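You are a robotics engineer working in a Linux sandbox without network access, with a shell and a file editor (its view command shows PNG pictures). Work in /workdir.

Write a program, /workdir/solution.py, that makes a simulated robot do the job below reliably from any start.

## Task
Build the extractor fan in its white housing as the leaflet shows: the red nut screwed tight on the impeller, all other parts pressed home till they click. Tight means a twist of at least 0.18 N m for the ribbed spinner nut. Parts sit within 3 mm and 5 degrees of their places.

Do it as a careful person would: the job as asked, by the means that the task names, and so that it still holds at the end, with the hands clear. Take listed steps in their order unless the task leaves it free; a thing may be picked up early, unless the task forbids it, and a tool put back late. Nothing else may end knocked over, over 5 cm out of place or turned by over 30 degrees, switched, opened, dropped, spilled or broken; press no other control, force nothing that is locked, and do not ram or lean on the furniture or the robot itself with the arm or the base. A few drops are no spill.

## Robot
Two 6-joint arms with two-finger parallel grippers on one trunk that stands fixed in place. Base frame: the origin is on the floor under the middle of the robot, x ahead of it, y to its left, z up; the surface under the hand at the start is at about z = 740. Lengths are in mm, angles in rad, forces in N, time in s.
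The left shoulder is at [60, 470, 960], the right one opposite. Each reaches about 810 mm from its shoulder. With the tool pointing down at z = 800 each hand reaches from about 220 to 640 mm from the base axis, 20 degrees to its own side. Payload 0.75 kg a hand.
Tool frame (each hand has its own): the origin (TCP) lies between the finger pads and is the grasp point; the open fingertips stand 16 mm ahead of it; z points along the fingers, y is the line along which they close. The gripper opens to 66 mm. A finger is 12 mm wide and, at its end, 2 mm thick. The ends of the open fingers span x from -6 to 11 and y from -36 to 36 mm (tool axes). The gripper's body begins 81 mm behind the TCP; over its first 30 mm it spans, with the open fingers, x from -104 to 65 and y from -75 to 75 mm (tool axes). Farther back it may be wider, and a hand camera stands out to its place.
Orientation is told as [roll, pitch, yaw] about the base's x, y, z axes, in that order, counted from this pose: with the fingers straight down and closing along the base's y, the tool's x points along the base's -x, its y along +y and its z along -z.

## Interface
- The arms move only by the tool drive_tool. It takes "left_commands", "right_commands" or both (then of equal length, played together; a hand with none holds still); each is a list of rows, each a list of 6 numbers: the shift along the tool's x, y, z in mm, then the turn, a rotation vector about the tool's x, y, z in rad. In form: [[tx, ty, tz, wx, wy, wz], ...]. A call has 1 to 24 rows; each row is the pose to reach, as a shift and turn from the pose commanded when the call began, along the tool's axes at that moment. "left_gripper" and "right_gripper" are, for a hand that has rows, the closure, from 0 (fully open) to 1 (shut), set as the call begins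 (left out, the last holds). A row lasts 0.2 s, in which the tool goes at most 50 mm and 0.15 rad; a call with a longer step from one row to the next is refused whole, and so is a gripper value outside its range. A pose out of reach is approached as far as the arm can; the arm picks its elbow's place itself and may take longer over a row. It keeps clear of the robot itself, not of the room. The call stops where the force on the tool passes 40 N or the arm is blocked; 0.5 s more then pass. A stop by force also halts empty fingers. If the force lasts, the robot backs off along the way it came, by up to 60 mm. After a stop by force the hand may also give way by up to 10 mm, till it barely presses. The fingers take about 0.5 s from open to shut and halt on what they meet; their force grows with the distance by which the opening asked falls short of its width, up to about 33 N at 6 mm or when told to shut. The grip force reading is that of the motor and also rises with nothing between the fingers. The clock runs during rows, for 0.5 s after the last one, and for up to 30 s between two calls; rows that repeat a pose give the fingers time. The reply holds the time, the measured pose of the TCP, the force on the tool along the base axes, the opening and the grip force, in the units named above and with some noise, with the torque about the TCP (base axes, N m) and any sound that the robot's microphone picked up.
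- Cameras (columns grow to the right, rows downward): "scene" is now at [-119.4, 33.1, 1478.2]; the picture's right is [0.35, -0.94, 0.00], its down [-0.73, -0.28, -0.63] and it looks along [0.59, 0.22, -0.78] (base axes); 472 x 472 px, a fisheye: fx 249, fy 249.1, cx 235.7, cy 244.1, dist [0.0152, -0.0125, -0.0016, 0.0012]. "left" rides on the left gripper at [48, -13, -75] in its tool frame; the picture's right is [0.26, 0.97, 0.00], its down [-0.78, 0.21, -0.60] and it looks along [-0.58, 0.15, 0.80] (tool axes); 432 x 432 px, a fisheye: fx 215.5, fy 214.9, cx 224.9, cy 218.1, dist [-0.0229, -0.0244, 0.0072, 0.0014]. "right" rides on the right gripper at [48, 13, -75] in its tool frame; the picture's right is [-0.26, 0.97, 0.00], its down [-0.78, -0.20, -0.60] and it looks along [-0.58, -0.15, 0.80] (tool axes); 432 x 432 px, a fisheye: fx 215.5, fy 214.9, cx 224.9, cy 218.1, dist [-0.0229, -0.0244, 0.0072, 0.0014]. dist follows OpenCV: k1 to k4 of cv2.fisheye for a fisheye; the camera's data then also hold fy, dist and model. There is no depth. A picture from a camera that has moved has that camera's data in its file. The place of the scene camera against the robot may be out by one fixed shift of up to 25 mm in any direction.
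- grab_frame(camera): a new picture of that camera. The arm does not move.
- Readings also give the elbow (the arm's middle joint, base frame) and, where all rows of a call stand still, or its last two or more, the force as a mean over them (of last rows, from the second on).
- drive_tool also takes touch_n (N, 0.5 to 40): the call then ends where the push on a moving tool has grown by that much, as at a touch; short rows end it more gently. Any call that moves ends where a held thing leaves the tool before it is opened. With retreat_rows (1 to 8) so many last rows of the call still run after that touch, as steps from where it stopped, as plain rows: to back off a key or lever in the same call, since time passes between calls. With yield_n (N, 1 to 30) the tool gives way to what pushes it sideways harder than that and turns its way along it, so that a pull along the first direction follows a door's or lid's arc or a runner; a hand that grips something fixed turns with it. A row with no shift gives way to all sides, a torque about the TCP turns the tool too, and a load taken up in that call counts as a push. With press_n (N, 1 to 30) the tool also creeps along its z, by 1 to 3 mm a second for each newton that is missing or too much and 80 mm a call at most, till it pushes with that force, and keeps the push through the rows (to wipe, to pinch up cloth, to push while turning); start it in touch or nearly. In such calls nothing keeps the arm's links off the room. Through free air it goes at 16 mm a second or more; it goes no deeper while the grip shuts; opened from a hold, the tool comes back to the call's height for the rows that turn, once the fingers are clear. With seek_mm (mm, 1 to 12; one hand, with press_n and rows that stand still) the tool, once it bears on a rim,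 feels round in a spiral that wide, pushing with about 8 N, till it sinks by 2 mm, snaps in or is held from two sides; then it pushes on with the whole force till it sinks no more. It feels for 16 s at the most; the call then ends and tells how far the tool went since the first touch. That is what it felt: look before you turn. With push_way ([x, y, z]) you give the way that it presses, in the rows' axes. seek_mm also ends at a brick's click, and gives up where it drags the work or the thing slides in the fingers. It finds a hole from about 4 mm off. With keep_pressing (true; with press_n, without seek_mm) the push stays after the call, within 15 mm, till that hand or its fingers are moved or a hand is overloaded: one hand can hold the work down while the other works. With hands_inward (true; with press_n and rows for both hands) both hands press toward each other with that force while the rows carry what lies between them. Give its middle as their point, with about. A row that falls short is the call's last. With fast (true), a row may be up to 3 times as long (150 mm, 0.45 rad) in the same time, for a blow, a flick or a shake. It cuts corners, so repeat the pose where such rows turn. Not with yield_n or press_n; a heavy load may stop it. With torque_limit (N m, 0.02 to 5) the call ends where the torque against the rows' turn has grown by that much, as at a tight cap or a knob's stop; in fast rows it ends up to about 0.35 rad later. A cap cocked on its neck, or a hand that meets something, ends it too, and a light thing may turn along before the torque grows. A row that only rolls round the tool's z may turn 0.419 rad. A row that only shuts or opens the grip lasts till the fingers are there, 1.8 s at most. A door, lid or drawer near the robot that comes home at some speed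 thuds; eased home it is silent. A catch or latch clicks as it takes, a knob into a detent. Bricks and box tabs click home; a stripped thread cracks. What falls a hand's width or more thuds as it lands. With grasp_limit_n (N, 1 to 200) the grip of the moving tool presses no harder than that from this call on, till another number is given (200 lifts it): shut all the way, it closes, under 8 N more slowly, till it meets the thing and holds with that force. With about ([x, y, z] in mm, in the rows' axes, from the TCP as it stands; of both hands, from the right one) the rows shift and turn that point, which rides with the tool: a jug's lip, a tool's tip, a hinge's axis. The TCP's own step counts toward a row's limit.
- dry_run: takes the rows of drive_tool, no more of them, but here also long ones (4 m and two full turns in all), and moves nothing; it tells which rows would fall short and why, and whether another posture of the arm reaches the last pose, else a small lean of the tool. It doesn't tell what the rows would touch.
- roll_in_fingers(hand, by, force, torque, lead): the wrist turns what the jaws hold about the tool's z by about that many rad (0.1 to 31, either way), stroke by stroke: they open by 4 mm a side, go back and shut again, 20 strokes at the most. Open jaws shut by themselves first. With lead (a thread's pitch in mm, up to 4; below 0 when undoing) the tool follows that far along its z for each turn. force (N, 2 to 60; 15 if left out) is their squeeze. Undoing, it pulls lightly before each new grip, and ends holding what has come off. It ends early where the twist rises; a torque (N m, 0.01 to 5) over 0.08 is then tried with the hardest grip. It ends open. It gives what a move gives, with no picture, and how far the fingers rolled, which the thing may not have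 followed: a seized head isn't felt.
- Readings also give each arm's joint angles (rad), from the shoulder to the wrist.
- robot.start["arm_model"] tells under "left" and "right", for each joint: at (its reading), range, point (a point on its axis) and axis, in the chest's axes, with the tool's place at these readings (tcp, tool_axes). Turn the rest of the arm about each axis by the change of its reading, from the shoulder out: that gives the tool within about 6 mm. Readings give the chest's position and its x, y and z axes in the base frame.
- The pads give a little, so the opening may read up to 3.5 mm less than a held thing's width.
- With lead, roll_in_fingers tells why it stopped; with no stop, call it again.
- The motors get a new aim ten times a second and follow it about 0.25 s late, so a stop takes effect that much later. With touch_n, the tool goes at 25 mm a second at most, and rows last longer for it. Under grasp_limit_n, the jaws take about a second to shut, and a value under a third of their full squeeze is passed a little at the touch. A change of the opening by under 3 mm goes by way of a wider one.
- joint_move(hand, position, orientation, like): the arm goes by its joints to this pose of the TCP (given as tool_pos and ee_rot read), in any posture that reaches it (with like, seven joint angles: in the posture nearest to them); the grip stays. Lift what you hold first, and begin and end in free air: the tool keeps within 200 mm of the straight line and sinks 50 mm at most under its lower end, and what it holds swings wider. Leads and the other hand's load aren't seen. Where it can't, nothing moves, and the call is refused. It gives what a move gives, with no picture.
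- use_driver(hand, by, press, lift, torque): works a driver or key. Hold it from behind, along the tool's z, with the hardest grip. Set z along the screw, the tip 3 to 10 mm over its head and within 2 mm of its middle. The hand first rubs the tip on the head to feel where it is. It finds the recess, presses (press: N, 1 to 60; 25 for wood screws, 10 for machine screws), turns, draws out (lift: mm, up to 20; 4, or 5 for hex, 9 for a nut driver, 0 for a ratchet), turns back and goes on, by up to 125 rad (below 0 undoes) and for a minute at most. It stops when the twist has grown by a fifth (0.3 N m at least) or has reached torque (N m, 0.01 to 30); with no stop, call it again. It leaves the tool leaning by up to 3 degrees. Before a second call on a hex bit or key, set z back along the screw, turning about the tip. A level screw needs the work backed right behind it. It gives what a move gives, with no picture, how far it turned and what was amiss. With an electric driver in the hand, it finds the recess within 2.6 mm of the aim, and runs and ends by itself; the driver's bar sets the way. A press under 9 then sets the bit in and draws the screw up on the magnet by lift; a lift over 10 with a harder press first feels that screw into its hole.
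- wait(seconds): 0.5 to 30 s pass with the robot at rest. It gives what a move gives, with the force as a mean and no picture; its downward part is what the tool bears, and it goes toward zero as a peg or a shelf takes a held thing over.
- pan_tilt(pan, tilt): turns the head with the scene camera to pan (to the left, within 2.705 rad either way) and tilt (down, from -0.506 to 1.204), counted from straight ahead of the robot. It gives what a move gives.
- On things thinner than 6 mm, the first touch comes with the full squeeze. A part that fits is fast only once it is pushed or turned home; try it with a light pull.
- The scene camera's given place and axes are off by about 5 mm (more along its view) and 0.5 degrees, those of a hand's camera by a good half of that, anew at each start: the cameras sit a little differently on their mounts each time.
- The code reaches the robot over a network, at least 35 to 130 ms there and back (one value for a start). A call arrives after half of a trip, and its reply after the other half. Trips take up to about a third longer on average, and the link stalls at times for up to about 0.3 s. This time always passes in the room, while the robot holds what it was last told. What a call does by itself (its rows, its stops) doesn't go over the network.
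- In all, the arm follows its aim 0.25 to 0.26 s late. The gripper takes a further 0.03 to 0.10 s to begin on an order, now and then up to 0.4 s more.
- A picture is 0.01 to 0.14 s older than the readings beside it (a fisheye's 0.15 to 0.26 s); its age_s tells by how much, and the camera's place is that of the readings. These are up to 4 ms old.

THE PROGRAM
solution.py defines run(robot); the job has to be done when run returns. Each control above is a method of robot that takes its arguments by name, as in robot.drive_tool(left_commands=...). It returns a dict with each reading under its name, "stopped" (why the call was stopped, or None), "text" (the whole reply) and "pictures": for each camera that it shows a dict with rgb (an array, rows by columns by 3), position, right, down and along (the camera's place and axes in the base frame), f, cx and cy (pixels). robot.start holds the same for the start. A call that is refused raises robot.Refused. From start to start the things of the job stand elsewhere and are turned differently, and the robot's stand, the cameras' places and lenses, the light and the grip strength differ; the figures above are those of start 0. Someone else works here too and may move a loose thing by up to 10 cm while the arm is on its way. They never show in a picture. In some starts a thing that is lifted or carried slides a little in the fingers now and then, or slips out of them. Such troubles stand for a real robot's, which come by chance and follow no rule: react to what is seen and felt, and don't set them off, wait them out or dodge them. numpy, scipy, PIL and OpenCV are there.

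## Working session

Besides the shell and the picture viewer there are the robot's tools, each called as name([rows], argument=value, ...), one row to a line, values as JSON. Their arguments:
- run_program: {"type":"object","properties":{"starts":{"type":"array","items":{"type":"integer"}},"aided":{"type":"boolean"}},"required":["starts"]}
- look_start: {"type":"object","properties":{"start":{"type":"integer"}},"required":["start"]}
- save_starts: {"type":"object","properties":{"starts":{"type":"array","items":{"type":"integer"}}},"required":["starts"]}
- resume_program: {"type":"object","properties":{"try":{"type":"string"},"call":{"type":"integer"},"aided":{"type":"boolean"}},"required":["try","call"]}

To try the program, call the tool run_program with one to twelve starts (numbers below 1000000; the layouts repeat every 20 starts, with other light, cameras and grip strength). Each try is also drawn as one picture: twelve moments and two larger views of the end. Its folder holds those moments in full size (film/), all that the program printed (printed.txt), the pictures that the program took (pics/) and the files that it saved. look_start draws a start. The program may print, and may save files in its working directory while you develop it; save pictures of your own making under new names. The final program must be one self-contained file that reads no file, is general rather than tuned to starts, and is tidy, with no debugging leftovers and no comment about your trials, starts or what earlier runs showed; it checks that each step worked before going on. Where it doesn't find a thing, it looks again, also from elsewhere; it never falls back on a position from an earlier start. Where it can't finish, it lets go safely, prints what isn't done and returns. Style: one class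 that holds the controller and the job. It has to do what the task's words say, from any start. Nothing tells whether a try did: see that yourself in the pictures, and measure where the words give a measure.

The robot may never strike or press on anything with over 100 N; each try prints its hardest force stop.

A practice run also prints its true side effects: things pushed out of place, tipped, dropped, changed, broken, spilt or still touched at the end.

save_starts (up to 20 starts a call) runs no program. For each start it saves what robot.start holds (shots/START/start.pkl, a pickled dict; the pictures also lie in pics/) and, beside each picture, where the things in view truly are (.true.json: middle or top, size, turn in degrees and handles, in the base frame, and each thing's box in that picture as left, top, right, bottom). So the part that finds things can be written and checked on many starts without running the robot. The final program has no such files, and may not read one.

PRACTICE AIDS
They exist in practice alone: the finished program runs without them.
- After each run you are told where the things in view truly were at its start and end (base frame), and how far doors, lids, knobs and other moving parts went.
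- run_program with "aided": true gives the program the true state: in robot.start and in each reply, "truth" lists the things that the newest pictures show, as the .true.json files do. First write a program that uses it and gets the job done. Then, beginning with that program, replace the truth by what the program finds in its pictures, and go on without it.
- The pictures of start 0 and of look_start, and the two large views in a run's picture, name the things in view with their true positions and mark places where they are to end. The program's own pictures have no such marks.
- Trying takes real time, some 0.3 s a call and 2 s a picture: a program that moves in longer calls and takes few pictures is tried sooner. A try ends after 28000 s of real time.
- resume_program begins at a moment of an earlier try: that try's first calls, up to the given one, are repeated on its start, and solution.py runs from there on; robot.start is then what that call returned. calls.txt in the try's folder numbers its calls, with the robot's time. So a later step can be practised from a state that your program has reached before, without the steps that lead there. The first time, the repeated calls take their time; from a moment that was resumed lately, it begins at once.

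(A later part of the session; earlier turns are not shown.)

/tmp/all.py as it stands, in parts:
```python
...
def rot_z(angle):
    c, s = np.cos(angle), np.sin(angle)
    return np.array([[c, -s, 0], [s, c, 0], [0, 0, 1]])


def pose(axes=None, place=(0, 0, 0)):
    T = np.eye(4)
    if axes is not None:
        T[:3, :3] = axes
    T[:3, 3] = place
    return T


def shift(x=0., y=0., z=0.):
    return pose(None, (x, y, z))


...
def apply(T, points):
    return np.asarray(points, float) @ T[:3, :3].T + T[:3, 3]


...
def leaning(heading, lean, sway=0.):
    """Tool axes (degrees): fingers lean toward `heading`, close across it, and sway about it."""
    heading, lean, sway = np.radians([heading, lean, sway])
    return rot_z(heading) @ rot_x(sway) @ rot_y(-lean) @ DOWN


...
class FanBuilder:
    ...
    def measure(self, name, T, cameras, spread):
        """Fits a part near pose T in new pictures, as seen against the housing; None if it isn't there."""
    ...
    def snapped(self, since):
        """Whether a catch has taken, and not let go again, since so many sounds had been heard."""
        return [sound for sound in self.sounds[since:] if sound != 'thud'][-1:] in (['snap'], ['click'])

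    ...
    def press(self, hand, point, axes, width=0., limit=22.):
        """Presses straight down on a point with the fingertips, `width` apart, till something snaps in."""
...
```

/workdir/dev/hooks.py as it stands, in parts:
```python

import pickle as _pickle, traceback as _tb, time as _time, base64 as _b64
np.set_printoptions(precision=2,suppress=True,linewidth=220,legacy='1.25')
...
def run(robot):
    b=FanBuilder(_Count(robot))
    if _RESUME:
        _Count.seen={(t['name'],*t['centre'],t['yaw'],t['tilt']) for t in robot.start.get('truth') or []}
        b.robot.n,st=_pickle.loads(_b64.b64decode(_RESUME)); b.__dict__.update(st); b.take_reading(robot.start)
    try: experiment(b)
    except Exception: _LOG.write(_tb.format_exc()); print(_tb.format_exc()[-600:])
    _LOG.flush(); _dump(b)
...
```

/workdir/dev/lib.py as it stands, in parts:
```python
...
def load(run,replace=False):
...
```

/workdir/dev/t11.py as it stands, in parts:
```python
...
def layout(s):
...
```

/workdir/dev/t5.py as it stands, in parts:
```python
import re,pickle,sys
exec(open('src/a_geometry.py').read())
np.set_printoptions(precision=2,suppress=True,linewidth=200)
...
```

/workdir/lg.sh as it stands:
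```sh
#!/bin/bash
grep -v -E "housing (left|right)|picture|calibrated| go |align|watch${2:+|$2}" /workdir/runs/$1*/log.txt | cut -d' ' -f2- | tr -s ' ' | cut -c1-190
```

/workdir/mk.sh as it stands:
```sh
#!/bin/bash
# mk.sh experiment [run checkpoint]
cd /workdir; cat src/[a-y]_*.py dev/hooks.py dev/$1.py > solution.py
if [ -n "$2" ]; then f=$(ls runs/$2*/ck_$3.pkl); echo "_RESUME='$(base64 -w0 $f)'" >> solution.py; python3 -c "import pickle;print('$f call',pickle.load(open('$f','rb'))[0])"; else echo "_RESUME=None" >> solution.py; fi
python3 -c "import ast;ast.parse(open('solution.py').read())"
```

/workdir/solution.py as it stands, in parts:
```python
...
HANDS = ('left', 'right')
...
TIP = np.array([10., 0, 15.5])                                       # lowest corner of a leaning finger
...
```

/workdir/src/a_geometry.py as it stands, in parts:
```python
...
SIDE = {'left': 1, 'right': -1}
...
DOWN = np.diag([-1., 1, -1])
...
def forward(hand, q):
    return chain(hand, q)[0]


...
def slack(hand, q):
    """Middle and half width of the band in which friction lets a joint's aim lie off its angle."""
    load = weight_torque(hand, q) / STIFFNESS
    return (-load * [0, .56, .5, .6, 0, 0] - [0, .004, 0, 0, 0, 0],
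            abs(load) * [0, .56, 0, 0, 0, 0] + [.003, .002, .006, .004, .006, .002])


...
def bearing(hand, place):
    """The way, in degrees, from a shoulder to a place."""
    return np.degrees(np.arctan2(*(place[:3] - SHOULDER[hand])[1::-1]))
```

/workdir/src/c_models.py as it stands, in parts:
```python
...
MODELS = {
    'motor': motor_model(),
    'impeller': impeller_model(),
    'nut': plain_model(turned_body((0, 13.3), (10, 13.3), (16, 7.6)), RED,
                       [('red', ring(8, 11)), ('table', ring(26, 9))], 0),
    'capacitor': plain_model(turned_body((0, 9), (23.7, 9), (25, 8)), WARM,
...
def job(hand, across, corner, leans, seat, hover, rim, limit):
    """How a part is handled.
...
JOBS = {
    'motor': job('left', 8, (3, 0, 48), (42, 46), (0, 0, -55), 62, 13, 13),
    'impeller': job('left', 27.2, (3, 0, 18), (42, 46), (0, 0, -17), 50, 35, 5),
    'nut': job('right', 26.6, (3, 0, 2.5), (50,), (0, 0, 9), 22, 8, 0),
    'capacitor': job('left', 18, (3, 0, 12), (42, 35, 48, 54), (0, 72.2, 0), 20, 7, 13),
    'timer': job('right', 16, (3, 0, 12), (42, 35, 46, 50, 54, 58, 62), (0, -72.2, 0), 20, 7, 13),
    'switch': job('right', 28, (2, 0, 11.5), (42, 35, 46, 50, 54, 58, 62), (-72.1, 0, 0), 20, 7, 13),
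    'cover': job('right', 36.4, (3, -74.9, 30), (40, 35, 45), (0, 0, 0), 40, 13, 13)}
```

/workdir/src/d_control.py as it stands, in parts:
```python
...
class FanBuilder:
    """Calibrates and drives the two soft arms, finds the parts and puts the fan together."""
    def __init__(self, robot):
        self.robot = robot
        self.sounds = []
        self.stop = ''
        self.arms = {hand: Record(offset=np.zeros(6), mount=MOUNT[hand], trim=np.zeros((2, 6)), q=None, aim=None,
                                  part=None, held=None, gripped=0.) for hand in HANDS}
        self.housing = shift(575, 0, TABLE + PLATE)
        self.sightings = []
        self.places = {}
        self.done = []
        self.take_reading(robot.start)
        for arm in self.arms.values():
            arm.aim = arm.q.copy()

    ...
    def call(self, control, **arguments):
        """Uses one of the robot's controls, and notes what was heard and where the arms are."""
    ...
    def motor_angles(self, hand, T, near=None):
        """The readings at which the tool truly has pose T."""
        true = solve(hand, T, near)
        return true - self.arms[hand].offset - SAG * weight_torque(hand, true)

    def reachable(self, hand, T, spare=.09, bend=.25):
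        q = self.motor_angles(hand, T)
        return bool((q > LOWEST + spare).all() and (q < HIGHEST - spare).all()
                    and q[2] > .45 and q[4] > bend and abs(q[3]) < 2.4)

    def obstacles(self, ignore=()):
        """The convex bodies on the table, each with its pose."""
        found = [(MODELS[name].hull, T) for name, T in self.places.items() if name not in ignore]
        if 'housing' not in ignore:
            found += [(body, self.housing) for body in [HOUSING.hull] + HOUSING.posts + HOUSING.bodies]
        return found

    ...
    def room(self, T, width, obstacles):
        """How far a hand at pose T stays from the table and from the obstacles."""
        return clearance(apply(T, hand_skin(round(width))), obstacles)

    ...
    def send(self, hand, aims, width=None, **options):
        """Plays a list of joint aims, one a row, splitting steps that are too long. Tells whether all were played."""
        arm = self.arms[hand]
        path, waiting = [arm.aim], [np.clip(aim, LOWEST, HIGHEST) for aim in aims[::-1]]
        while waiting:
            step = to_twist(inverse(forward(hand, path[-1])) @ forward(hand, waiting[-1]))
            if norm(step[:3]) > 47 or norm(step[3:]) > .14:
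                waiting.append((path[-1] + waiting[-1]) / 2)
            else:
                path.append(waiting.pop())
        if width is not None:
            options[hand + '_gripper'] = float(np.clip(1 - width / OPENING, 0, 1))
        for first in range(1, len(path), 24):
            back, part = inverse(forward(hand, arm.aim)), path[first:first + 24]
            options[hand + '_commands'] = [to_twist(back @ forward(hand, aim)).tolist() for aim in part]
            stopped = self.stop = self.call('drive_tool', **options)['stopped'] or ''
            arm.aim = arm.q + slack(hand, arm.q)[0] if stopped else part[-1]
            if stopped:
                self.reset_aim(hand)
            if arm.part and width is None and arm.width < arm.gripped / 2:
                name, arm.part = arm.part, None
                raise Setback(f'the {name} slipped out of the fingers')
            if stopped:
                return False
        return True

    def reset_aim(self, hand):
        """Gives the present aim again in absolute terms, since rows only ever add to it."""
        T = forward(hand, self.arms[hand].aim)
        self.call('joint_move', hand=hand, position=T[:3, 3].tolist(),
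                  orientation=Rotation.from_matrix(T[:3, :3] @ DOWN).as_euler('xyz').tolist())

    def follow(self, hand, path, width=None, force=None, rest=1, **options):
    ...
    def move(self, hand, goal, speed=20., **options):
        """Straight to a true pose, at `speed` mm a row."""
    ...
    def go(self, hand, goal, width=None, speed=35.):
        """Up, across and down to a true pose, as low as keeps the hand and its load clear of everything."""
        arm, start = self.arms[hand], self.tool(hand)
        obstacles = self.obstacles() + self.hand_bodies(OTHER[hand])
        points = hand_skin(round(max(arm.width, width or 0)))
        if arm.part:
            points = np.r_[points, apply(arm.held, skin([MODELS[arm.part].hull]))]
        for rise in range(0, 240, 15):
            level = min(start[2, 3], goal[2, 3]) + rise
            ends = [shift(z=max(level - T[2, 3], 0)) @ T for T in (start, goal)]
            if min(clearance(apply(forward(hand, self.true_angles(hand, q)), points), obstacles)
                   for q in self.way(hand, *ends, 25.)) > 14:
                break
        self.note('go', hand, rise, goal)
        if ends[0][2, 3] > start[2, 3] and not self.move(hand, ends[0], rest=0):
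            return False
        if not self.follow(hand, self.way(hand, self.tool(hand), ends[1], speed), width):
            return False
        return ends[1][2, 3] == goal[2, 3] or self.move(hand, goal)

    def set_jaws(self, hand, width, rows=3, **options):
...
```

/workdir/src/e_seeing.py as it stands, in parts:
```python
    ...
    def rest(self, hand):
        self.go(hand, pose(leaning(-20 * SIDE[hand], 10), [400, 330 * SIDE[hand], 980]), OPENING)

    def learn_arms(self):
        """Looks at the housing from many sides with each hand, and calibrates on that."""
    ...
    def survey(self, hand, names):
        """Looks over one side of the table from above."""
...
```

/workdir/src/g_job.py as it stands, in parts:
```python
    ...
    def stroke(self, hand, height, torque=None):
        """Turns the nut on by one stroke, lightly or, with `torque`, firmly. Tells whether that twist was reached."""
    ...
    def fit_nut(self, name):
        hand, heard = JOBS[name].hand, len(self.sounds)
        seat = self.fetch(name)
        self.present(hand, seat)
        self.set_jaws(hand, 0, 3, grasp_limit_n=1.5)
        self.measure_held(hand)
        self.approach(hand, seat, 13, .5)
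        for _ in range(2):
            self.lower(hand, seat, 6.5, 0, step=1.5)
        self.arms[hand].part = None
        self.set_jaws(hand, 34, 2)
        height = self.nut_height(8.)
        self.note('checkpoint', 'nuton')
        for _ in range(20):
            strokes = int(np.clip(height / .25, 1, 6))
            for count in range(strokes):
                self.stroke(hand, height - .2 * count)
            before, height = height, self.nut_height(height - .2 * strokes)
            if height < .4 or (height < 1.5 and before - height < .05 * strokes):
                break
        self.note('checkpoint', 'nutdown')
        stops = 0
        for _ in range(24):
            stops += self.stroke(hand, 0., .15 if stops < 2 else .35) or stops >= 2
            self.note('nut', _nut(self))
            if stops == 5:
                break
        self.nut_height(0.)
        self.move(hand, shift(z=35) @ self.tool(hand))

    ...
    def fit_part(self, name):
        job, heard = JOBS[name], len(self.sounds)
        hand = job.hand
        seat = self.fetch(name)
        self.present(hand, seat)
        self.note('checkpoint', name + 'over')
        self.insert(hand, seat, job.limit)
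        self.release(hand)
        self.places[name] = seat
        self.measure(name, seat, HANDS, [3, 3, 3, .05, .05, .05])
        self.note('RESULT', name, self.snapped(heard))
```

```bash
cd /workdir/dev && cat > t12.py <<'E'
from t11 import *
b=FanBuilder.__new__(FanBuilder); b.arms={h:Record(offset=np.zeros(6)) for h in HANDS}; b.housing=shift(578,0,805)
b.places=layout(17); P=b.places['switch']; del b.places['timer']
for lean in (50,54,58,62):
    o=[]
    for hd in (-16,-10,-4,2,8,14,20):
        part=pose(rot_z(np.radians(hd)),P[:3,3]); goal=pose(leaning(hd,lean),apply(part,JOBS['switch'].corner)-leaning(hd,lean)@TIP)
        q=b.motor_angles('right',goal); o.append('e%.2f b%.2f r%2.0f'%(q[2],q[4],b.room(goal,62,b.obstacles(['switch']))))
    print(lean,' | '.join(o))
E
python3 t12.py
```

```text
50 e0.33 b0.79 r13 | e0.57 b0.62 r12 | e0.68 b0.49 r15 | e0.75 b0.39 r17 | e0.79 b0.31 r17 | e0.81 b0.28 r15 | e0.79 b0.30 r13
54 e0.51 b0.69 r11 | e0.68 b0.54 r10 | e0.78 b0.41 r14 | e0.84 b0.29 r16 | e0.88 b0.20 r16 | e0.89 b0.15 r13 | e0.88 b0.19 r11
58 e0.61 b0.64 r10 | e0.75 b0.50 r10 | e0.85 b0.37 r14 | e0.91 b0.25 r15 | e0.95 b0.13 r15 | e0.96 b0.02 r12 | e0.95 b0.11 r10
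62 e0.67 b0.63 r 9 | e0.81 b0.49 r 9 | e0.90 b0.37 r 9 | e0.96 b0.26 r 9 | e1.00 b0.16 r 9 | e1.01 b0.10 r 9 | e1.00 b0.15 r 9
```

```bash
cd /workdir/dev && sed -i "s/o.append('e%.2f b%.2f r%2.0f'%(q\[2\],q\[4\],/o.append('s%.2f b%.2f r%2.0f'%(q[1],q[4],/; s/(50,54,58,62)/(46,50,54,58,62)/" t12.py && python3 t12.py; python3 -c "
import pickle;d=pickle.load(open('../shots/0/start.pkl','rb'));print([(j['range']) for j in d['arm_model']['right']['joints']] if isinstance(d['arm_model']['right'],dict) and 'joints' in d['arm_model']['right'] else d['arm_model']['right'])"
```

```text
46 s1.45 b0.89 r15 | s1.37 b0.75 r15 | s1.28 b0.61 r17 | s1.24 b0.51 r17 | s1.22 b0.45 r17 | s1.21 b0.43 r17 | s1.22 b0.45 r15
50 s1.41 b0.79 r13 | s1.29 b0.62 r12 | s1.23 b0.49 r15 | s1.20 b0.39 r17 | s1.18 b0.31 r17 | s1.18 b0.28 r15 | s1.18 b0.30 r13
54 s1.34 b0.69 r11 | s1.26 b0.54 r10 | s1.21 b0.41 r14 | s1.18 b0.29 r16 | s1.16 b0.20 r16 | s1.15 b0.15 r13 | s1.16 b0.19 r11
58 s1.31 b0.64 r10 | s1.24 b0.50 r10 | s1.20 b0.37 r14 | s1.17 b0.25 r15 | s1.15 b0.13 r15 | s1.15 b0.02 r12 | s1.15 b0.11 r10
62 s1.30 b0.63 r 9 | s1.24 b0.49 r 9 | s1.19 b0.37 r 9 | s1.17 b0.26 r 9 | s1.15 b0.16 r 9 | s1.14 b0.10 r 9 | s1.15 b0.15 r 9
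{'at': [0.87581, 0.12392, 0.0, 1.35333, 0.0, 1.67691, 0.87354], 'range': [[-3.05433, 3.05433], [-1.81514, 1.22173], [0.0, 0.0], [0.03491, 3.10669], [-3.05433, 3.05433], [-1.8326, 2.19911], [-3.05433, 3.05433]], 'point': [[60.0, -470.0, -48.1], [60.0, -470.0, 0.0], [60.0, -470.0, 0.0], [121.6, -396.1, 290.3], [249.1, -243.2, 309.0], [312.8, -166.7, 318.4], [312.0, -167.7, 213.7]], 'axis': [[0.0, 0.0, 1.0], [-0.7681, 0.6404, 0.0], [0.0, 0.0, 0.0], [-0.7681, 0.6404, 0.0], [0.6376, 0.7647, 0.0935], [-0.7681, 0.6404, 0.0001], [-0.008, -0.0095, -0.9999]], 'slides': [False, False, False, False, False, False, False], 'tcp': [311.3, -168.6, 118.7], 'tool_axes': [[-1.0, -0.0014, 0.0072], [-0.0015, 1.0, -0.0094], [-0.0072, -0.0095, -0.9999]]}
```

```bash
cd /workdir && python3 - <<'E'
p='src/d_control.py'; s=open(p).read()
s=s.replace('''    def reachable(self, hand, T, spare=.09, bend=.25):
        q = self.motor_angles(hand, T)
''','''    def reachable(self, hand, T, bend=.25):
        """Whether a pose lies well within the joints' ranges, with elbow and wrist far enough from straight."""
        q, spare = self.motor_angles(hand, T), np.array([.07, .015, .07, .07, .07, .07])
''')
open(p,'w').write(s)
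import re
for p in ('src/e_seeing.py','src/f_handling.py'):
    s=open(p).read(); s=re.sub(r"(reachable\(hand, goal), \.0\d\)",r"\1)",s); open(p,'w').write(s)
E
cd dev; python3 t11.py | cut -c1-140 | sed -n '9p;18,20p'; cd ..
cat > dev/e10.py <<'E'
def experiment(b):
    if not _RESUME:
        b.learn_arms()
        b.survey('right',('cover','nut','capacitor','timer','switch')); b.rest('right')
        b.survey('left',('motor','impeller','stand'))
        b.note('checkpoint','survey')
    for name in ('motor','impeller','nut','capacitor','timer','switch'):
        if name in b.done: continue
        (b.fit_nut if name=='nut' else b.fit_part)(name)
        b.done.append(name); b.note('checkpoint',name)
E
./mk.sh e10
```

```text
 8 m l42 h-20 w42 r45|i l42 h-20 w61 r23|n l50 h-30 w60 r 8|* l42 h-20 w52 r17|t l42 h +0 w50 r17|s l46 h+24 w62 r12|c l35 h-12 w66 r35 0.5
17 m l42 h-20 w42 r38|i l42 h-10 w61 r23|n l50 h-50 w60 r 8|* l42 h-20 w52 r17|t l42 h +0 w50 r11|s l58 h +0 w62 r14|c l40 h -6 w66 r35 0.5
18 m l42 h-20 w42 r42|i l42 h-20 w61 r23|n l50 h+20 w60 r 8|* l42 h-20 w52 r11|t l42 h +0 w50 r11|s l46 h -0 w62 r17|c l40 h -6 w66 r35 0.5
19 m l42 h-20 w42 r52|i l42 h-20 w61 r23|n l50 h+50 w60 r 8|* l42 h-20 w52 r17|t l42 h -0 w50 r11|s l42 h -0 w62 r17|c l40 h +6 w66 r35 0.5
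```

run_program(starts=[0], aided=true)

```text
start 0: the program ran to its end; ended at 97 s after 69 calls; force stops 0; side effects: none; picture: runs/027_start0/film.png
truly, at the start (base frame, mm): fan impeller middle [629.0, 205.0, 753.0], turned -88.0 degrees; fan motor middle [433.0, 157.0, 776.0], turned -91.0 degrees; ribbed spinner nut middle [580.0, -434.0, 748.0], turned -77.0 degrees; capacitor middle [575.0, -363.0, 752.0], turned -86.0 degrees; timer module middle [680.0, -317.0, 752.0], turned -70.0 degrees; switch module middle [716.0, -268.0, 752.0], turned -90.0 degrees; fan cover middle [512.0, -214.0, 761.0], turned -115.0 degrees; grille slat middle [502.0, 326.0, 760.0], turned -85.0 degrees; grille slat middle [530.0, 329.0, 760.0], turned -85.0 degrees; grille slat middle [558.0, 331.0, 760.0], turned -85.0 degrees; grille slat middle [586.0, 333.0, 760.0], turned -85.0 degrees; grille slat middle [614.0, 336.0, 760.0], turned -85.0 degrees
truly, at the end (base frame, mm): fan impeller middle [629.0, 205.0, 753.0], turned -88.0 degrees; fan motor middle [433.0, 157.0, 776.0], turned -91.0 degrees; ribbed spinner nut middle [580.0, -434.0, 748.0], turned -77.0 degrees; capacitor middle [575.0, -363.0, 752.0], turned -86.0 degrees; timer module middle [680.0, -317.0, 752.0], turned -70.0 degrees; switch module middle [716.0, -268.0, 752.0], turned -90.0 degrees; fan cover middle [512.0, -214.0, 761.0], turned -115.0 degrees; grille slat middle [502.0, 326.0, 760.0], turned -85.0 degrees; grille slat middle [530.0, 329.0, 760.0], turned -85.0 degrees; grille slat middle [558.0, 331.0, 760.0], turned -85.0 degrees; grille slat middle [586.0, 333.0, 760.0], turned -85.0 degrees; grille slat middle [614.0, 336.0, 760.0], turned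 -85.0 degrees; slat stand middle [558.0, 331.0, 748.0], turned -85.0 degrees
~~~~~~~^^^
  File "solution.py", line 1352, in experiment
    b.survey('right',('cover','nut','capacitor','timer','switch')); b.rest('right')
    ~~~~~~~~^^^^^^^^^^^^^^^^^^^^^^^^^^^^^^^^^^^^^^^^^^^^^^^^^^^^^^
  File "solution.py", line 976, in survey
    return all([self.spot(pictures, name, places) for name in names])
                ~~~~~~~~~^^^^^^^^^^^^^^^^^^^^^^^^
  File "solution.py", line 951, in spot
    guesses = [T @ start for start in model.starts] + [self.places[name]] * (name in self.places)
                                                       ~~~~~~~~~~~^^^^^^
KeyError: 'cover'
```

```bash
cd /workdir; ./lg.sh 027 "stroke|settled|truth|near|spot|lower" | tail -70
```

```text
(most recent call last):
 File "solution.py", line 1341, in run
 try: experiment(b)
 ~~~~~~~~~~^^^
 File "solution.py", line 1352, in experiment
 b.survey('right',('cover','nut','capacitor','timer','switch')); b.rest('right')
 ~~~~~~~~^^^^^^^^^^^^^^^^^^^^^^^^^^^^^^^^^^^^^^^^^^^^^^^^^^^^^^
 File "solution.py", line 976, in survey
 ~~~~~~~~~^^^^^^^^^^^^^^^^^^^^^^^^
 guesses = [T @ start for start in model.starts] + [self.places[name]] * (name in self.places)
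 ~~~~~~~~~~~^^^^^^
'cover'
```

```bash
cd /workdir && python3 - <<'E'
p='src/e_seeing.py'; s=open(p).read()
s=s.replace("+ [self.places[name]] * (name in self.places)","+ ([self.places[name]] if name in self.places else [])")
open(p,'w').write(s)
E
./mk.sh e10; python3 -m pyflakes solution.py 2>/dev/null | head
```

```text
(no output)
```

run_program(starts=[0], aided=true)

```text
start 0: the program ran to its end; ended at 715 s after 498 calls; force stops 0; side effects: wf nut is still touched; picture: runs/028_start0/film.png
truly, at the start (base frame, mm): fan impeller middle [629.0, 205.0, 753.0], turned -88.0 degrees; fan motor middle [433.0, 157.0, 776.0], turned -91.0 degrees; ribbed spinner nut middle [580.0, -434.0, 748.0], turned -77.0 degrees; capacitor middle [575.0, -363.0, 752.0], turned -86.0 degrees; timer module middle [680.0, -317.0, 752.0], turned -70.0 degrees; switch module middle [716.0, -268.0, 752.0], turned -90.0 degrees; fan cover middle [512.0, -214.0, 761.0], turned -115.0 degrees; grille slat middle [502.0, 326.0, 760.0], turned -85.0 degrees; grille slat middle [530.0, 329.0, 760.0], turned -85.0 degrees; grille slat middle [558.0, 331.0, 760.0], turned -85.0 degrees; grille slat middle [586.0, 333.0, 760.0], turned -85.0 degrees; grille slat middle [614.0, 336.0, 760.0], turned -85.0 degrees
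truly, at the end (base frame, mm): fan impeller middle [581.0, 0.0, 801.0], turned -157.0 degrees; fan motor middle [580.0, 0.0, 786.0], turned -107.0 degrees; ribbed spinner nut middle [580.0, 0.0, 822.0], turned -92.0 degrees; timer module middle [680.0, -317.0, 752.0], turned -70.0 degrees; switch module middle [716.0, -268.0, 752.0], turned -90.0 degrees; fan cover middle [512.0, -214.0, 761.0], turned -115.0 degrees; grille slat middle [502.0, 326.0, 760.0], turned -85.0 degrees; grille slat middle [530.0, 329.0, 760.0], turned -85.0 degrees; grille slat middle [558.0, 331.0, 760.0], turned -85.0 degrees; grille slat middle [586.0, 333.0, 760.0], turned -85.0 degrees; grille slat middle [614.0, 336.0, 760.0], turned -85.0 degrees; leaflet middle [835.0, 65.0, 873.0], turned -82.0 degrees; slat stand middle [558.0, 331.0, 748.0], turned -85.0 degrees
^^^^^^^^^^^^^^^^^^^^^^^^
              orientation=Rotation.from_matrix(T[:3, :3] @ DOWN).as_euler('xyz').tolist())
              ^^^^^^^^^^^^^^^^^^^^^^^^^^^^^^^^^^^^^^^^^^^^^^^^^^^^^^^^^^^^^^^^^^^^^^^^^^^^
  File "solution.py", line 666, in call
    reply = getattr(self.robot, control)(**arguments)
  File "solution.py", line 1323, in g
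    r=f(**kw); s.n+=1
           ~~~~~~~~~~~~^^
Refused: it found no way there; nothing moved
```

```bash
cd /workdir; ./lg.sh 028 "stroke|settled|truth|near|spot|lower" | tail -70
```

```text
c104 measure motor 0.71 235 [-0.24 -1.43 0.68 0.24 0.9 -0. ] T[-1.9 -0.9 5.6 0.5 1.2 17.4]
c105 checkpoint motorover
 c116 !! heard: snap
c123 measure motor 0.59 204 [ 0.19 -0.29 -0.36 0.06 -0.28 -0. ] T[ 0.3 -0.2 -55.4 0.1 -0.3 17.7]
c123 RESULT motor True
c124 checkpoint motor
c137 gripped impeller 24.80
c147 measure impeller 0.48 265 [ 0.24 -1.29 1.36 0.49 0.05 0.82] T[ 0.3 -2.2 34.9 0.5 0.1 36.4]
c148 checkpoint impellerover
c178 measure impeller 0.63 374 [ 0.33 -0.49 -1.04 0.48 -0.09 0.03] T[ 0.6 -0.2 -18. 0.5 0.1 35.7]
c178 RESULT impeller False
c179 checkpoint impeller
c192 gripped nut 22.80
c203 measure nut 0.68 40 [-2.39 0.42 1.5 0.36 1.68 -0. ] T[-0.6 -2.4 30. -0.7 1.9 71.2]
c209 measure nut 0.63 38 [ 0.51 0.01 0.68 -0.07 -0.5 0. ] T[-0.3 -1.7 31.3 -0.3 1.4 71.1]
c223 measure nut 0.64 55 [-0.13 0.03 -0.48 -0.46 -0.02 0. ] T[-0.1 0. 16.5 -0.5 -0. 0. ]
c224 checkpoint nuton
c259 measure nut 0.47 33 [ 0.33 -0.48 -0.4 -0.09 0.65 -0. ] T[ 0.3 -0.5 14.9 -0.1 0.7 -0. ]
c292 measure nut 0.54 38 [-0.28 -0.34 0.1 0.05 0.57 -0. ] T[-0.3 -0.3 13.8 0. 0.6 -0. ]
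c333 measure nut 0.50 35 [-0.19 -0.33 -0.05 -0.21 0.53 0. ] T[-0.2 -0.3 12.6 -0.2 0.5 0. ]
c367 measure nut 0.44 31 [ 0.45 -0.21 -0.17 0.01 0.68 -0. ] T[ 0.4 -0.2 11.2 0. 0.7 -0. ]
c403 measure nut 0.47 33 [-0.23 -0.29 0.09 0.03 0.33 -0. ] T[-0.2 -0.3 10.1 0. 0.3 -0. ]
c429 measure nut 0.48 22 [-0.29 0.16 -0.05 0.14 0.06 -0. ] T[-0.3 0.2 9.3 0.1 0.1 -0. ]
c430 checkpoint nutdown
c438 nut n104 m-76 i-87 D-180 z815.0
 c443 !! heard: pop
 c445 !! heard: snap
c447 nut n74 m-76 i-89 D150 z814.0
c458 nut n44 m-76 i-95 D120 z814.0
 c463 !! heard: pop
 c464 !! heard: snap
c466 nut n16 m-78 i-97 D94 z814.0
c473 nut n-16 m-78 i-121 D62 z814.0
c482 nut n-47 m-80 i-129 D33 z814.0
c491 nut n-65 m-93 i-142 D28 z814.0
 c496 !! heard: pop
 c497 !! heard: snap | stopped in row 6 (right hand): the torque grew by the amount asked; the commanded pose is now the measured one
(most recent call last):
 File "solution.py", line 1341, in run
 try: experiment(b)
 ~~~~~~~~~~^^^
 File "solution.py", line 1357, in experiment
 (b.fit_nut if name=='nut' else b.fit_part)(name)
 ~~~~~~~~~~~~~~~~~~~~~~~~~~~~~~~~~~~~~~~~~~^^^^^^
 File "solution.py", line 1282, in fit_nut
 ~~~~~~~~~~~^^^^^^^^^^^^^^^^^^^^^^^^^^^^^^^^^^^^^
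 self.follow(hand, self.arc(hand, axis, last - first), force=4. if torque else 2.,
 ~~~~~~~~~~~^^^^^^^^^^^^^^^^^^^^^^^^^^^^^^^^^^^^^^^^^^^^^^^^^^^^^^^^^^^^^^^^^^^^^^
 **({'torque_limit': torque} if torque else {}))
 ^^^^^^^^^^^^^^^^^^^^^^^^^^^^^^^^^^^^^^^^^^^^^^^
 File "solution.py", line 763, in follow
 done = self.send(hand, aims + aims[-1:] * rest, width, **options)
 File "solution.py", line 735, in send
 self.reset_aim(hand)
 ~~~~~~~~~~~~~~^^^^^^
 File "solution.py", line 746, in reset_aim
 self.call('joint_move', hand=hand, position=T[:3, 3].tolist(),
 ~~~~~~~~~^^^^^^^^^^^^^^^^^^^^^^^^^^^^^^^^^^^^^^^^^^^^^^^^^^^^^
 orientation=Rotation.from_matrix(T[:3, :3] @ DOWN).as_euler('xyz').tolist())
 ^^^^^^^^^^^^^^^^^^^^^^^^^^^^^^^^^^^^^^^^^^^^^^^^^^^^^^^^^^^^^^^^^^^^^^^^^^^^
 File "solution.py", line 666, in call
 reply = getattr(self.robot, control)(**arguments)
 File "solution.py", line 1323, in g
 r=f(**kw); s.n+=1
 ~~~~~~~~~~~~^^
it found no way there; nothing moved
```

```bash
cd /workdir && for d in runs/011* runs/004*; do echo $d $(stat -c %y $d/film.png | cut -c12-19) $(stat -c %y $d/solution.py | cut -c12-19) $(stat -c %y $d/log.txt 2>/dev/null| cut -c12-19) $(tail -1 $d/calls.txt | cut -c1-60); done; grep -E "checkpoint" runs/028*/log.txt | tr '\n' ';'; grep -c picture runs/028*/log.txt; ./lg.sh 028 "truth|near|spot|measure" | sed -n '1,200p' | grep -E "^c(2[3-5][0-9]) " | head -24
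```

```text
runs/011_start17 00:00:00 18:04:31 18:07:06 120 207.4 s drive_tool
runs/011_start2 00:00:00 18:04:32 18:06:24 120 207.1 s drive_tool
runs/011_start8 00:00:00 18:04:30 18:06:23 120 210.1 s drive_tool
runs/011_start9 00:00:00 18:04:31 18:06:23 121 219.4 s drive_tool
runs/004_start0 00:00:00 17:23:40 126 148.8 s grab_frame
runs/004_start1 00:00:00 17:23:40 126 149.9 s grab_frame
runs/004_start2 00:00:00 17:23:36 126 147.4 s grab_frame
118.8 c80 checkpoint survey;151.2 c105 checkpoint motorover;170.0 c124 checkpoint motor;197.3 c148 checkpoint impellerover;227.5 c179 checkpoint impeller;284.1 c224 checkpoint nuton;630.8 c430 checkpoint nutdown;59
c232 settled right 2 [ 0.99 0.27 -0.09 -0.44 0.05 0.07]
c234 stroke None False 23.60 [1.82 0.57 0.14]
c237 settled right 1 [-0.46 -0.95 -0.08 -0.29 0.46 0.15]
c239 stroke None False 23.20 [ 2.84 0.98 -0.84]
c241 settled right 0 [ 0.52 -0.35 0.8 -0.17 0.49 0.17]
c243 stroke None False 24.80 [ 2.12 0.69 -0.61]
c247 settled right 2 [ 0.06 -0.56 -1.11 -0.3 0.46 -0.03]
c249 stroke None False 24.80 [1.35 0.6 0.37]
c252 settled right 1 [ 0.1 -0.89 -0.63 -0.11 0.02 -0.06]
c254 stroke None False 23.60 [ 2.84 1.1 -0.44]
```

```bash
cd /workdir && python3 - <<'E'
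p='src/d_control.py'; s=open(p).read()
s=s.replace('''            arm.aim = arm.q + slack(hand, arm.q)[0] if stopped else part[-1]
            if stopped:
                self.reset_aim(hand)
''','''            arm.aim = arm.q.copy() if stopped else part[-1]
            arm.unsure |= bool(stopped)
''')
s=s.replace('''        T = forward(hand, self.arms[hand].aim)
        self.call('joint_move', hand=hand, position=T[:3, 3].tolist(),
                  orientation=Rotation.from_matrix(T[:3, :3] @ DOWN).as_euler('xyz').tolist())
''','''        arm = self.arms[hand]
        T = forward(hand, arm.aim)
        with suppress(self.robot.Refused):
            self.call('joint_move', hand=hand, position=T[:3, 3].tolist(),
                      orientation=Rotation.from_matrix(T[:3, :3] @ DOWN).as_euler('xyz').tolist())
            arm.unsure = False
''')
s=s.replace("gripped=0.)","gripped=0., unsure=True)")
s=s.replace('''        return ends[1][2, 3] == goal[2, 3] or self.move(hand, goal)
''','''        if arm.unsure:
            self.reset_aim(hand)
        return ends[1][2, 3] == goal[2, 3] or self.move(hand, goal)
''')
open(p,'w').write(s)
p='src/a_geometry.py'; s=open(p).read()
s=s.replace("import re\n","import re\nfrom contextlib import suppress\n")
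open(p,'w').write(s)
p='src/g_job.py'; s=open(p).read()
s=s.replace('''        self.places[name] = seat
        self.measure(name, seat, HANDS, [3, 3, 3, .05, .05, .05])
        self.note('RESULT', name, self.snapped(heard))
''','''        self.places[name] = seat
        self.measure(name, seat, HANDS, [3, 3, 3, .05, .05, .05])
        if name != 'impeller' and not self.snapped(heard):
            self.note('checkpoint', name + 'in')
            top = apply(seat, [0, job.corner[1], MODELS[name].hull.corners[:, 2].max()])
            self.press(hand, top, leaning(bearing(hand, top) + 20 * SIDE[hand], 42))
            self.measure(name, seat, HANDS, [3, 3, 3, .05, .05, .05])
        self.note('RESULT', name, self.snapped(heard))
''')
s=s.replace('''        self.note('checkpoint', 'nutdown')
''','''        for _ in range(2):
            self.stroke(hand, 0.)
        self.note('checkpoint', 'nutdown')
''')
open(p,'w').write(s)
p='src/c_models.py'; s=open(p).read()
s=s.replace("(0, 0, 0), 40, 13, 13)","(0, 0, 0), 30, 13, 8)")
open(p,'w').write(s)
E
cat > dev/e10.py <<'E'
def experiment(b):
    if not _RESUME:
        b.learn_arms()
        b.survey('right',('cover','nut','capacitor','timer','switch')); b.rest('right')
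        b.survey('left',('motor','impeller','stand'))
        b.note('checkpoint','survey')
    for name in ('capacitor','timer','switch','cover'):
        if name in b.done: continue
        (b.fit_nut if name=='nut' else b.fit_part)(name)
        b.done.append(name); b.note('checkpoint',name)
E
sed -i "s/print(_tb.format_exc()\[-600:\])/print(_tb.format_exc()[-120:])/; s/_LOG.write(_tb.format_exc())/_LOG.write(' '.join('%s:%d'%(f.name,f.lineno) for f in _tb.extract_tb(_sys.exc_info()[2]))+' Error '+repr(_sys.exc_info()[1])+'\\\\n')/; s/^import pickle as _pickle,/import sys as _sys, pickle as _pickle,/" dev/hooks.py; ./mk.sh e10
```

```text
(no output)
```

run_program(starts=[0,8], aided=true)

```text
start 0: the program ran to its end; ended at 403 s after 332 calls; force stops 0; side effects: none; picture: runs/029_start0/film.png
truly, at the start (base frame, mm): fan impeller middle [629.0, 205.0, 753.0], turned -88.0 degrees; fan motor middle [433.0, 157.0, 776.0], turned -91.0 degrees; ribbed spinner nut middle [580.0, -434.0, 748.0], turned -77.0 degrees; capacitor middle [575.0, -363.0, 752.0], turned -86.0 degrees; timer module middle [680.0, -317.0, 752.0], turned -70.0 degrees; switch module middle [716.0, -268.0, 752.0], turned -90.0 degrees; fan cover middle [512.0, -214.0, 761.0], turned -115.0 degrees; grille slat middle [502.0, 326.0, 760.0], turned -85.0 degrees; grille slat middle [530.0, 329.0, 760.0], turned -85.0 degrees; grille slat middle [558.0, 331.0, 760.0], turned -85.0 degrees; grille slat middle [586.0, 333.0, 760.0], turned -85.0 degrees; grille slat middle [614.0, 336.0, 760.0], turned -85.0 degrees
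truly, at the end (base frame, mm): fan impeller middle [629.0, 205.0, 753.0], turned -88.0 degrees; fan motor middle [433.0, 157.0, 776.0], turned -91.0 degrees; ribbed spinner nut middle [580.0, -434.0, 748.0], turned -77.0 degrees; capacitor middle [580.0, 73.0, 819.0], turned -50.0 degrees; timer module middle [580.0, -72.0, 819.0], turned -90.0 degrees; fan cover middle [580.0, 0.0, 827.0], turned -90.0 degrees; grille slat middle [502.0, 326.0, 760.0], turned -85.0 degrees; grille slat middle [530.0, 329.0, 760.0], turned -85.0 degrees; grille slat middle [558.0, 331.0, 760.0], turned -85.0 degrees; grille slat middle [586.0, 333.0, 760.0], turned -85.0 degrees; grille slat middle [614.0, 336.0, 760.0], turned -85.0 degrees; leaflet middle [835.0, 65.0, 873.0], turned -82.0 degrees; slat stand middle [558.0, 331.0, 748.0], turned -85.0 degrees

start 8: the program ran to its end; ended at 282 s after 215 calls; force stops 0; side effects: none; picture: runs/029_start8/film.png
truly, at the start (base frame, mm): fan impeller middle [555.0, 232.0, 753.0], turned -86.0 degrees; fan motor middle [451.0, 178.0, 776.0], turned -79.0 degrees; ribbed spinner nut middle [491.0, -397.0, 748.0], turned -116.0 degrees; capacitor middle [434.0, -290.0, 752.0], turned -112.0 degrees; timer module middle [590.0, -433.0, 752.0], turned -109.0 degrees; switch module middle [775.0, -362.0, 752.0], turned -121.0 degrees; fan cover middle [575.0, -225.0, 761.0], turned -74.0 degrees; grille slat middle [549.0, 373.0, 760.0], turned -91.0 degrees; grille slat middle [577.0, 372.0, 760.0], turned -91.0 degrees; grille slat middle [605.0, 371.0, 760.0], turned -91.0 degrees; grille slat middle [633.0, 371.0, 760.0], turned -91.0 degrees; grille slat middle [661.0, 370.0, 760.0], turned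 -91.0 degrees; slat stand middle [605.0, 371.0, 748.0], turned -91.0 degrees
truly, at the end (base frame, mm): fan impeller middle [555.0, 232.0, 753.0], turned -86.0 degrees; fan motor middle [451.0, 178.0, 776.0], turned -79.0 degrees; ribbed spinner nut middle [491.0, -397.0, 748.0], turned -116.0 degrees; capacitor middle [580.0, 72.0, 820.0], turned -3.0 degrees; timer module middle [580.0, -72.0, 820.0], turned -91.0 degrees; switch module middle [775.0, -362.0, 752.0], turned -120.0 degrees; fan cover middle [575.0, -225.0, 761.0], turned -74.0 degrees; grille slat middle [549.0, 373.0, 760.0], turned -91.0 degrees; grille slat middle [577.0, 372.0, 760.0], turned -91.0 degrees; grille slat middle [605.0, 371.0, 760.0], turned -91.0 degrees; grille slat middle [633.0, 371.0, 760.0], turned -91.0 degrees; grille slat middle [661.0, 370.0, 760.0], turned -91.0 degrees; leaflet middle [859.0, -100.0, 873.0], turned -79.0 degrees; slat stand middle [605.0, 371.0, 748.0], turned -91.0 degrees
, in pick
    raise Setback(f'the {name} could not be picked up')
<run_path>.Setback: the switch could not be picked up
```

```bash
cd /workdir; for s in 0 8; do ./lg.sh 029_start$s "stroke|settled|truth|near|spot|lower" | tail -40; done
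```

```text
c80 checkpoint survey
c94 gripped capacitor 16.40
c122 gripped capacitor 16.40
c132 measure capacitor 0.63 33 [ 0.27 -1.99 0.99 0.35 0.19 0. ] T[ 0.3 70.9 20.2 0.6 0.3 36. ]
c133 checkpoint capacitorover
 c193 !! heard: snap
c200 measure capacitor 0.28 22 [ 0.36 1.27 -1.13 -0.25 0.25 0. ] T[-0.5 73.4 -1.1 -0.3 0.2 36.1]
c200 RESULT capacitor True
c201 checkpoint capacitor
c213 gripped timer 14.80
c223 measure timer 0.74 55 [ 1.14 -0.72 2.82 0.53 0.7 0.32] T[ 2.4 -71.4 23.3 0.7 0.6 0.3]
c224 checkpoint timerover
 c239 !! heard: snap
c246 measure timer 0.44 51 [ 1. -0.94 -0.16 -0.68 -1.74 -0.77] T[ 1. -73.1 -0.2 -0.7 -1.7 -0.8]
c246 RESULT timer True
c247 checkpoint timer
c259 gripped switch 26.80
c269 measure switch 0.49 36 [ 1.45 -0.74 -1.34 -0.11 -0.56 -0.16] T[-69.6 -0.7 18.7 -0. -0.8 -0.3]
c270 checkpoint switchover
 c280 !! heard: snap
c287 measure switch 0.47 48 [-2.81 0.93 -0.14 1.31 0.79 -3.07] T[-74.9 0.9 -0.1 1.3 0.8 -3.1]
c287 RESULT switch True
c288 checkpoint switch
c301 gripped cover 35.60
c311 measure cover 0.59 234 [ 1.13 -0.59 0.54 0.4 -0.24 0.23] T[-0.4 -1.2 26.9 0.1 0.1 0.3]
c312 checkpoint coverover
 c324 !! heard: snap
c331 measure cover 0.55 270 [-0.51 -0.55 0.01 0.03 -0.16 0. ] T[-0.5 -0.6 0. 0. -0.2 0. ]
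c331 RESULT cover True
c332 checkpoint cover
c80 checkpoint survey
c93 gripped capacitor 16.50
c118 gripped capacitor 16.50
c128 measure capacitor 0.48 22 [ 0.82 -1.54 1.44 0.9 -0.52 0. ] T[-0. 72.2 19.6 1.6 0.4 36.9]
c129 checkpoint capacitorover
 c138 !! heard: snap
c145 measure capacitor 0.25 20 [ 0.36 0.08 -2.25 0.48 0.84 -0. ] T[ 0.2 72.5 -2.3 0.2 1. 36.8]
c145 RESULT capacitor True
c146 checkpoint capacitor
c158 gripped timer 15.10
c169 measure timer 0.59 44 [ 1.7 0.15 2.22 0.66 -0.21 0.91] T[ 4. -68.7 27. 1.3 -0.3 0.9]
c170 checkpoint timerover
 c194 !! heard: snap
c201 measure timer 0.40 47 [-1.11 3.24 1.59 7.38 -0.62 0.39] T[ -1.1 -69. 1.6 7.4 -0.6 0.4]
c201 RESULT timer True
c202 checkpoint timer
c214 gripped switch 30.00
experiment:1369 fit_part:1301 fetch:1120 pick:1107 Error Setback('the switch could not be picked up')
```

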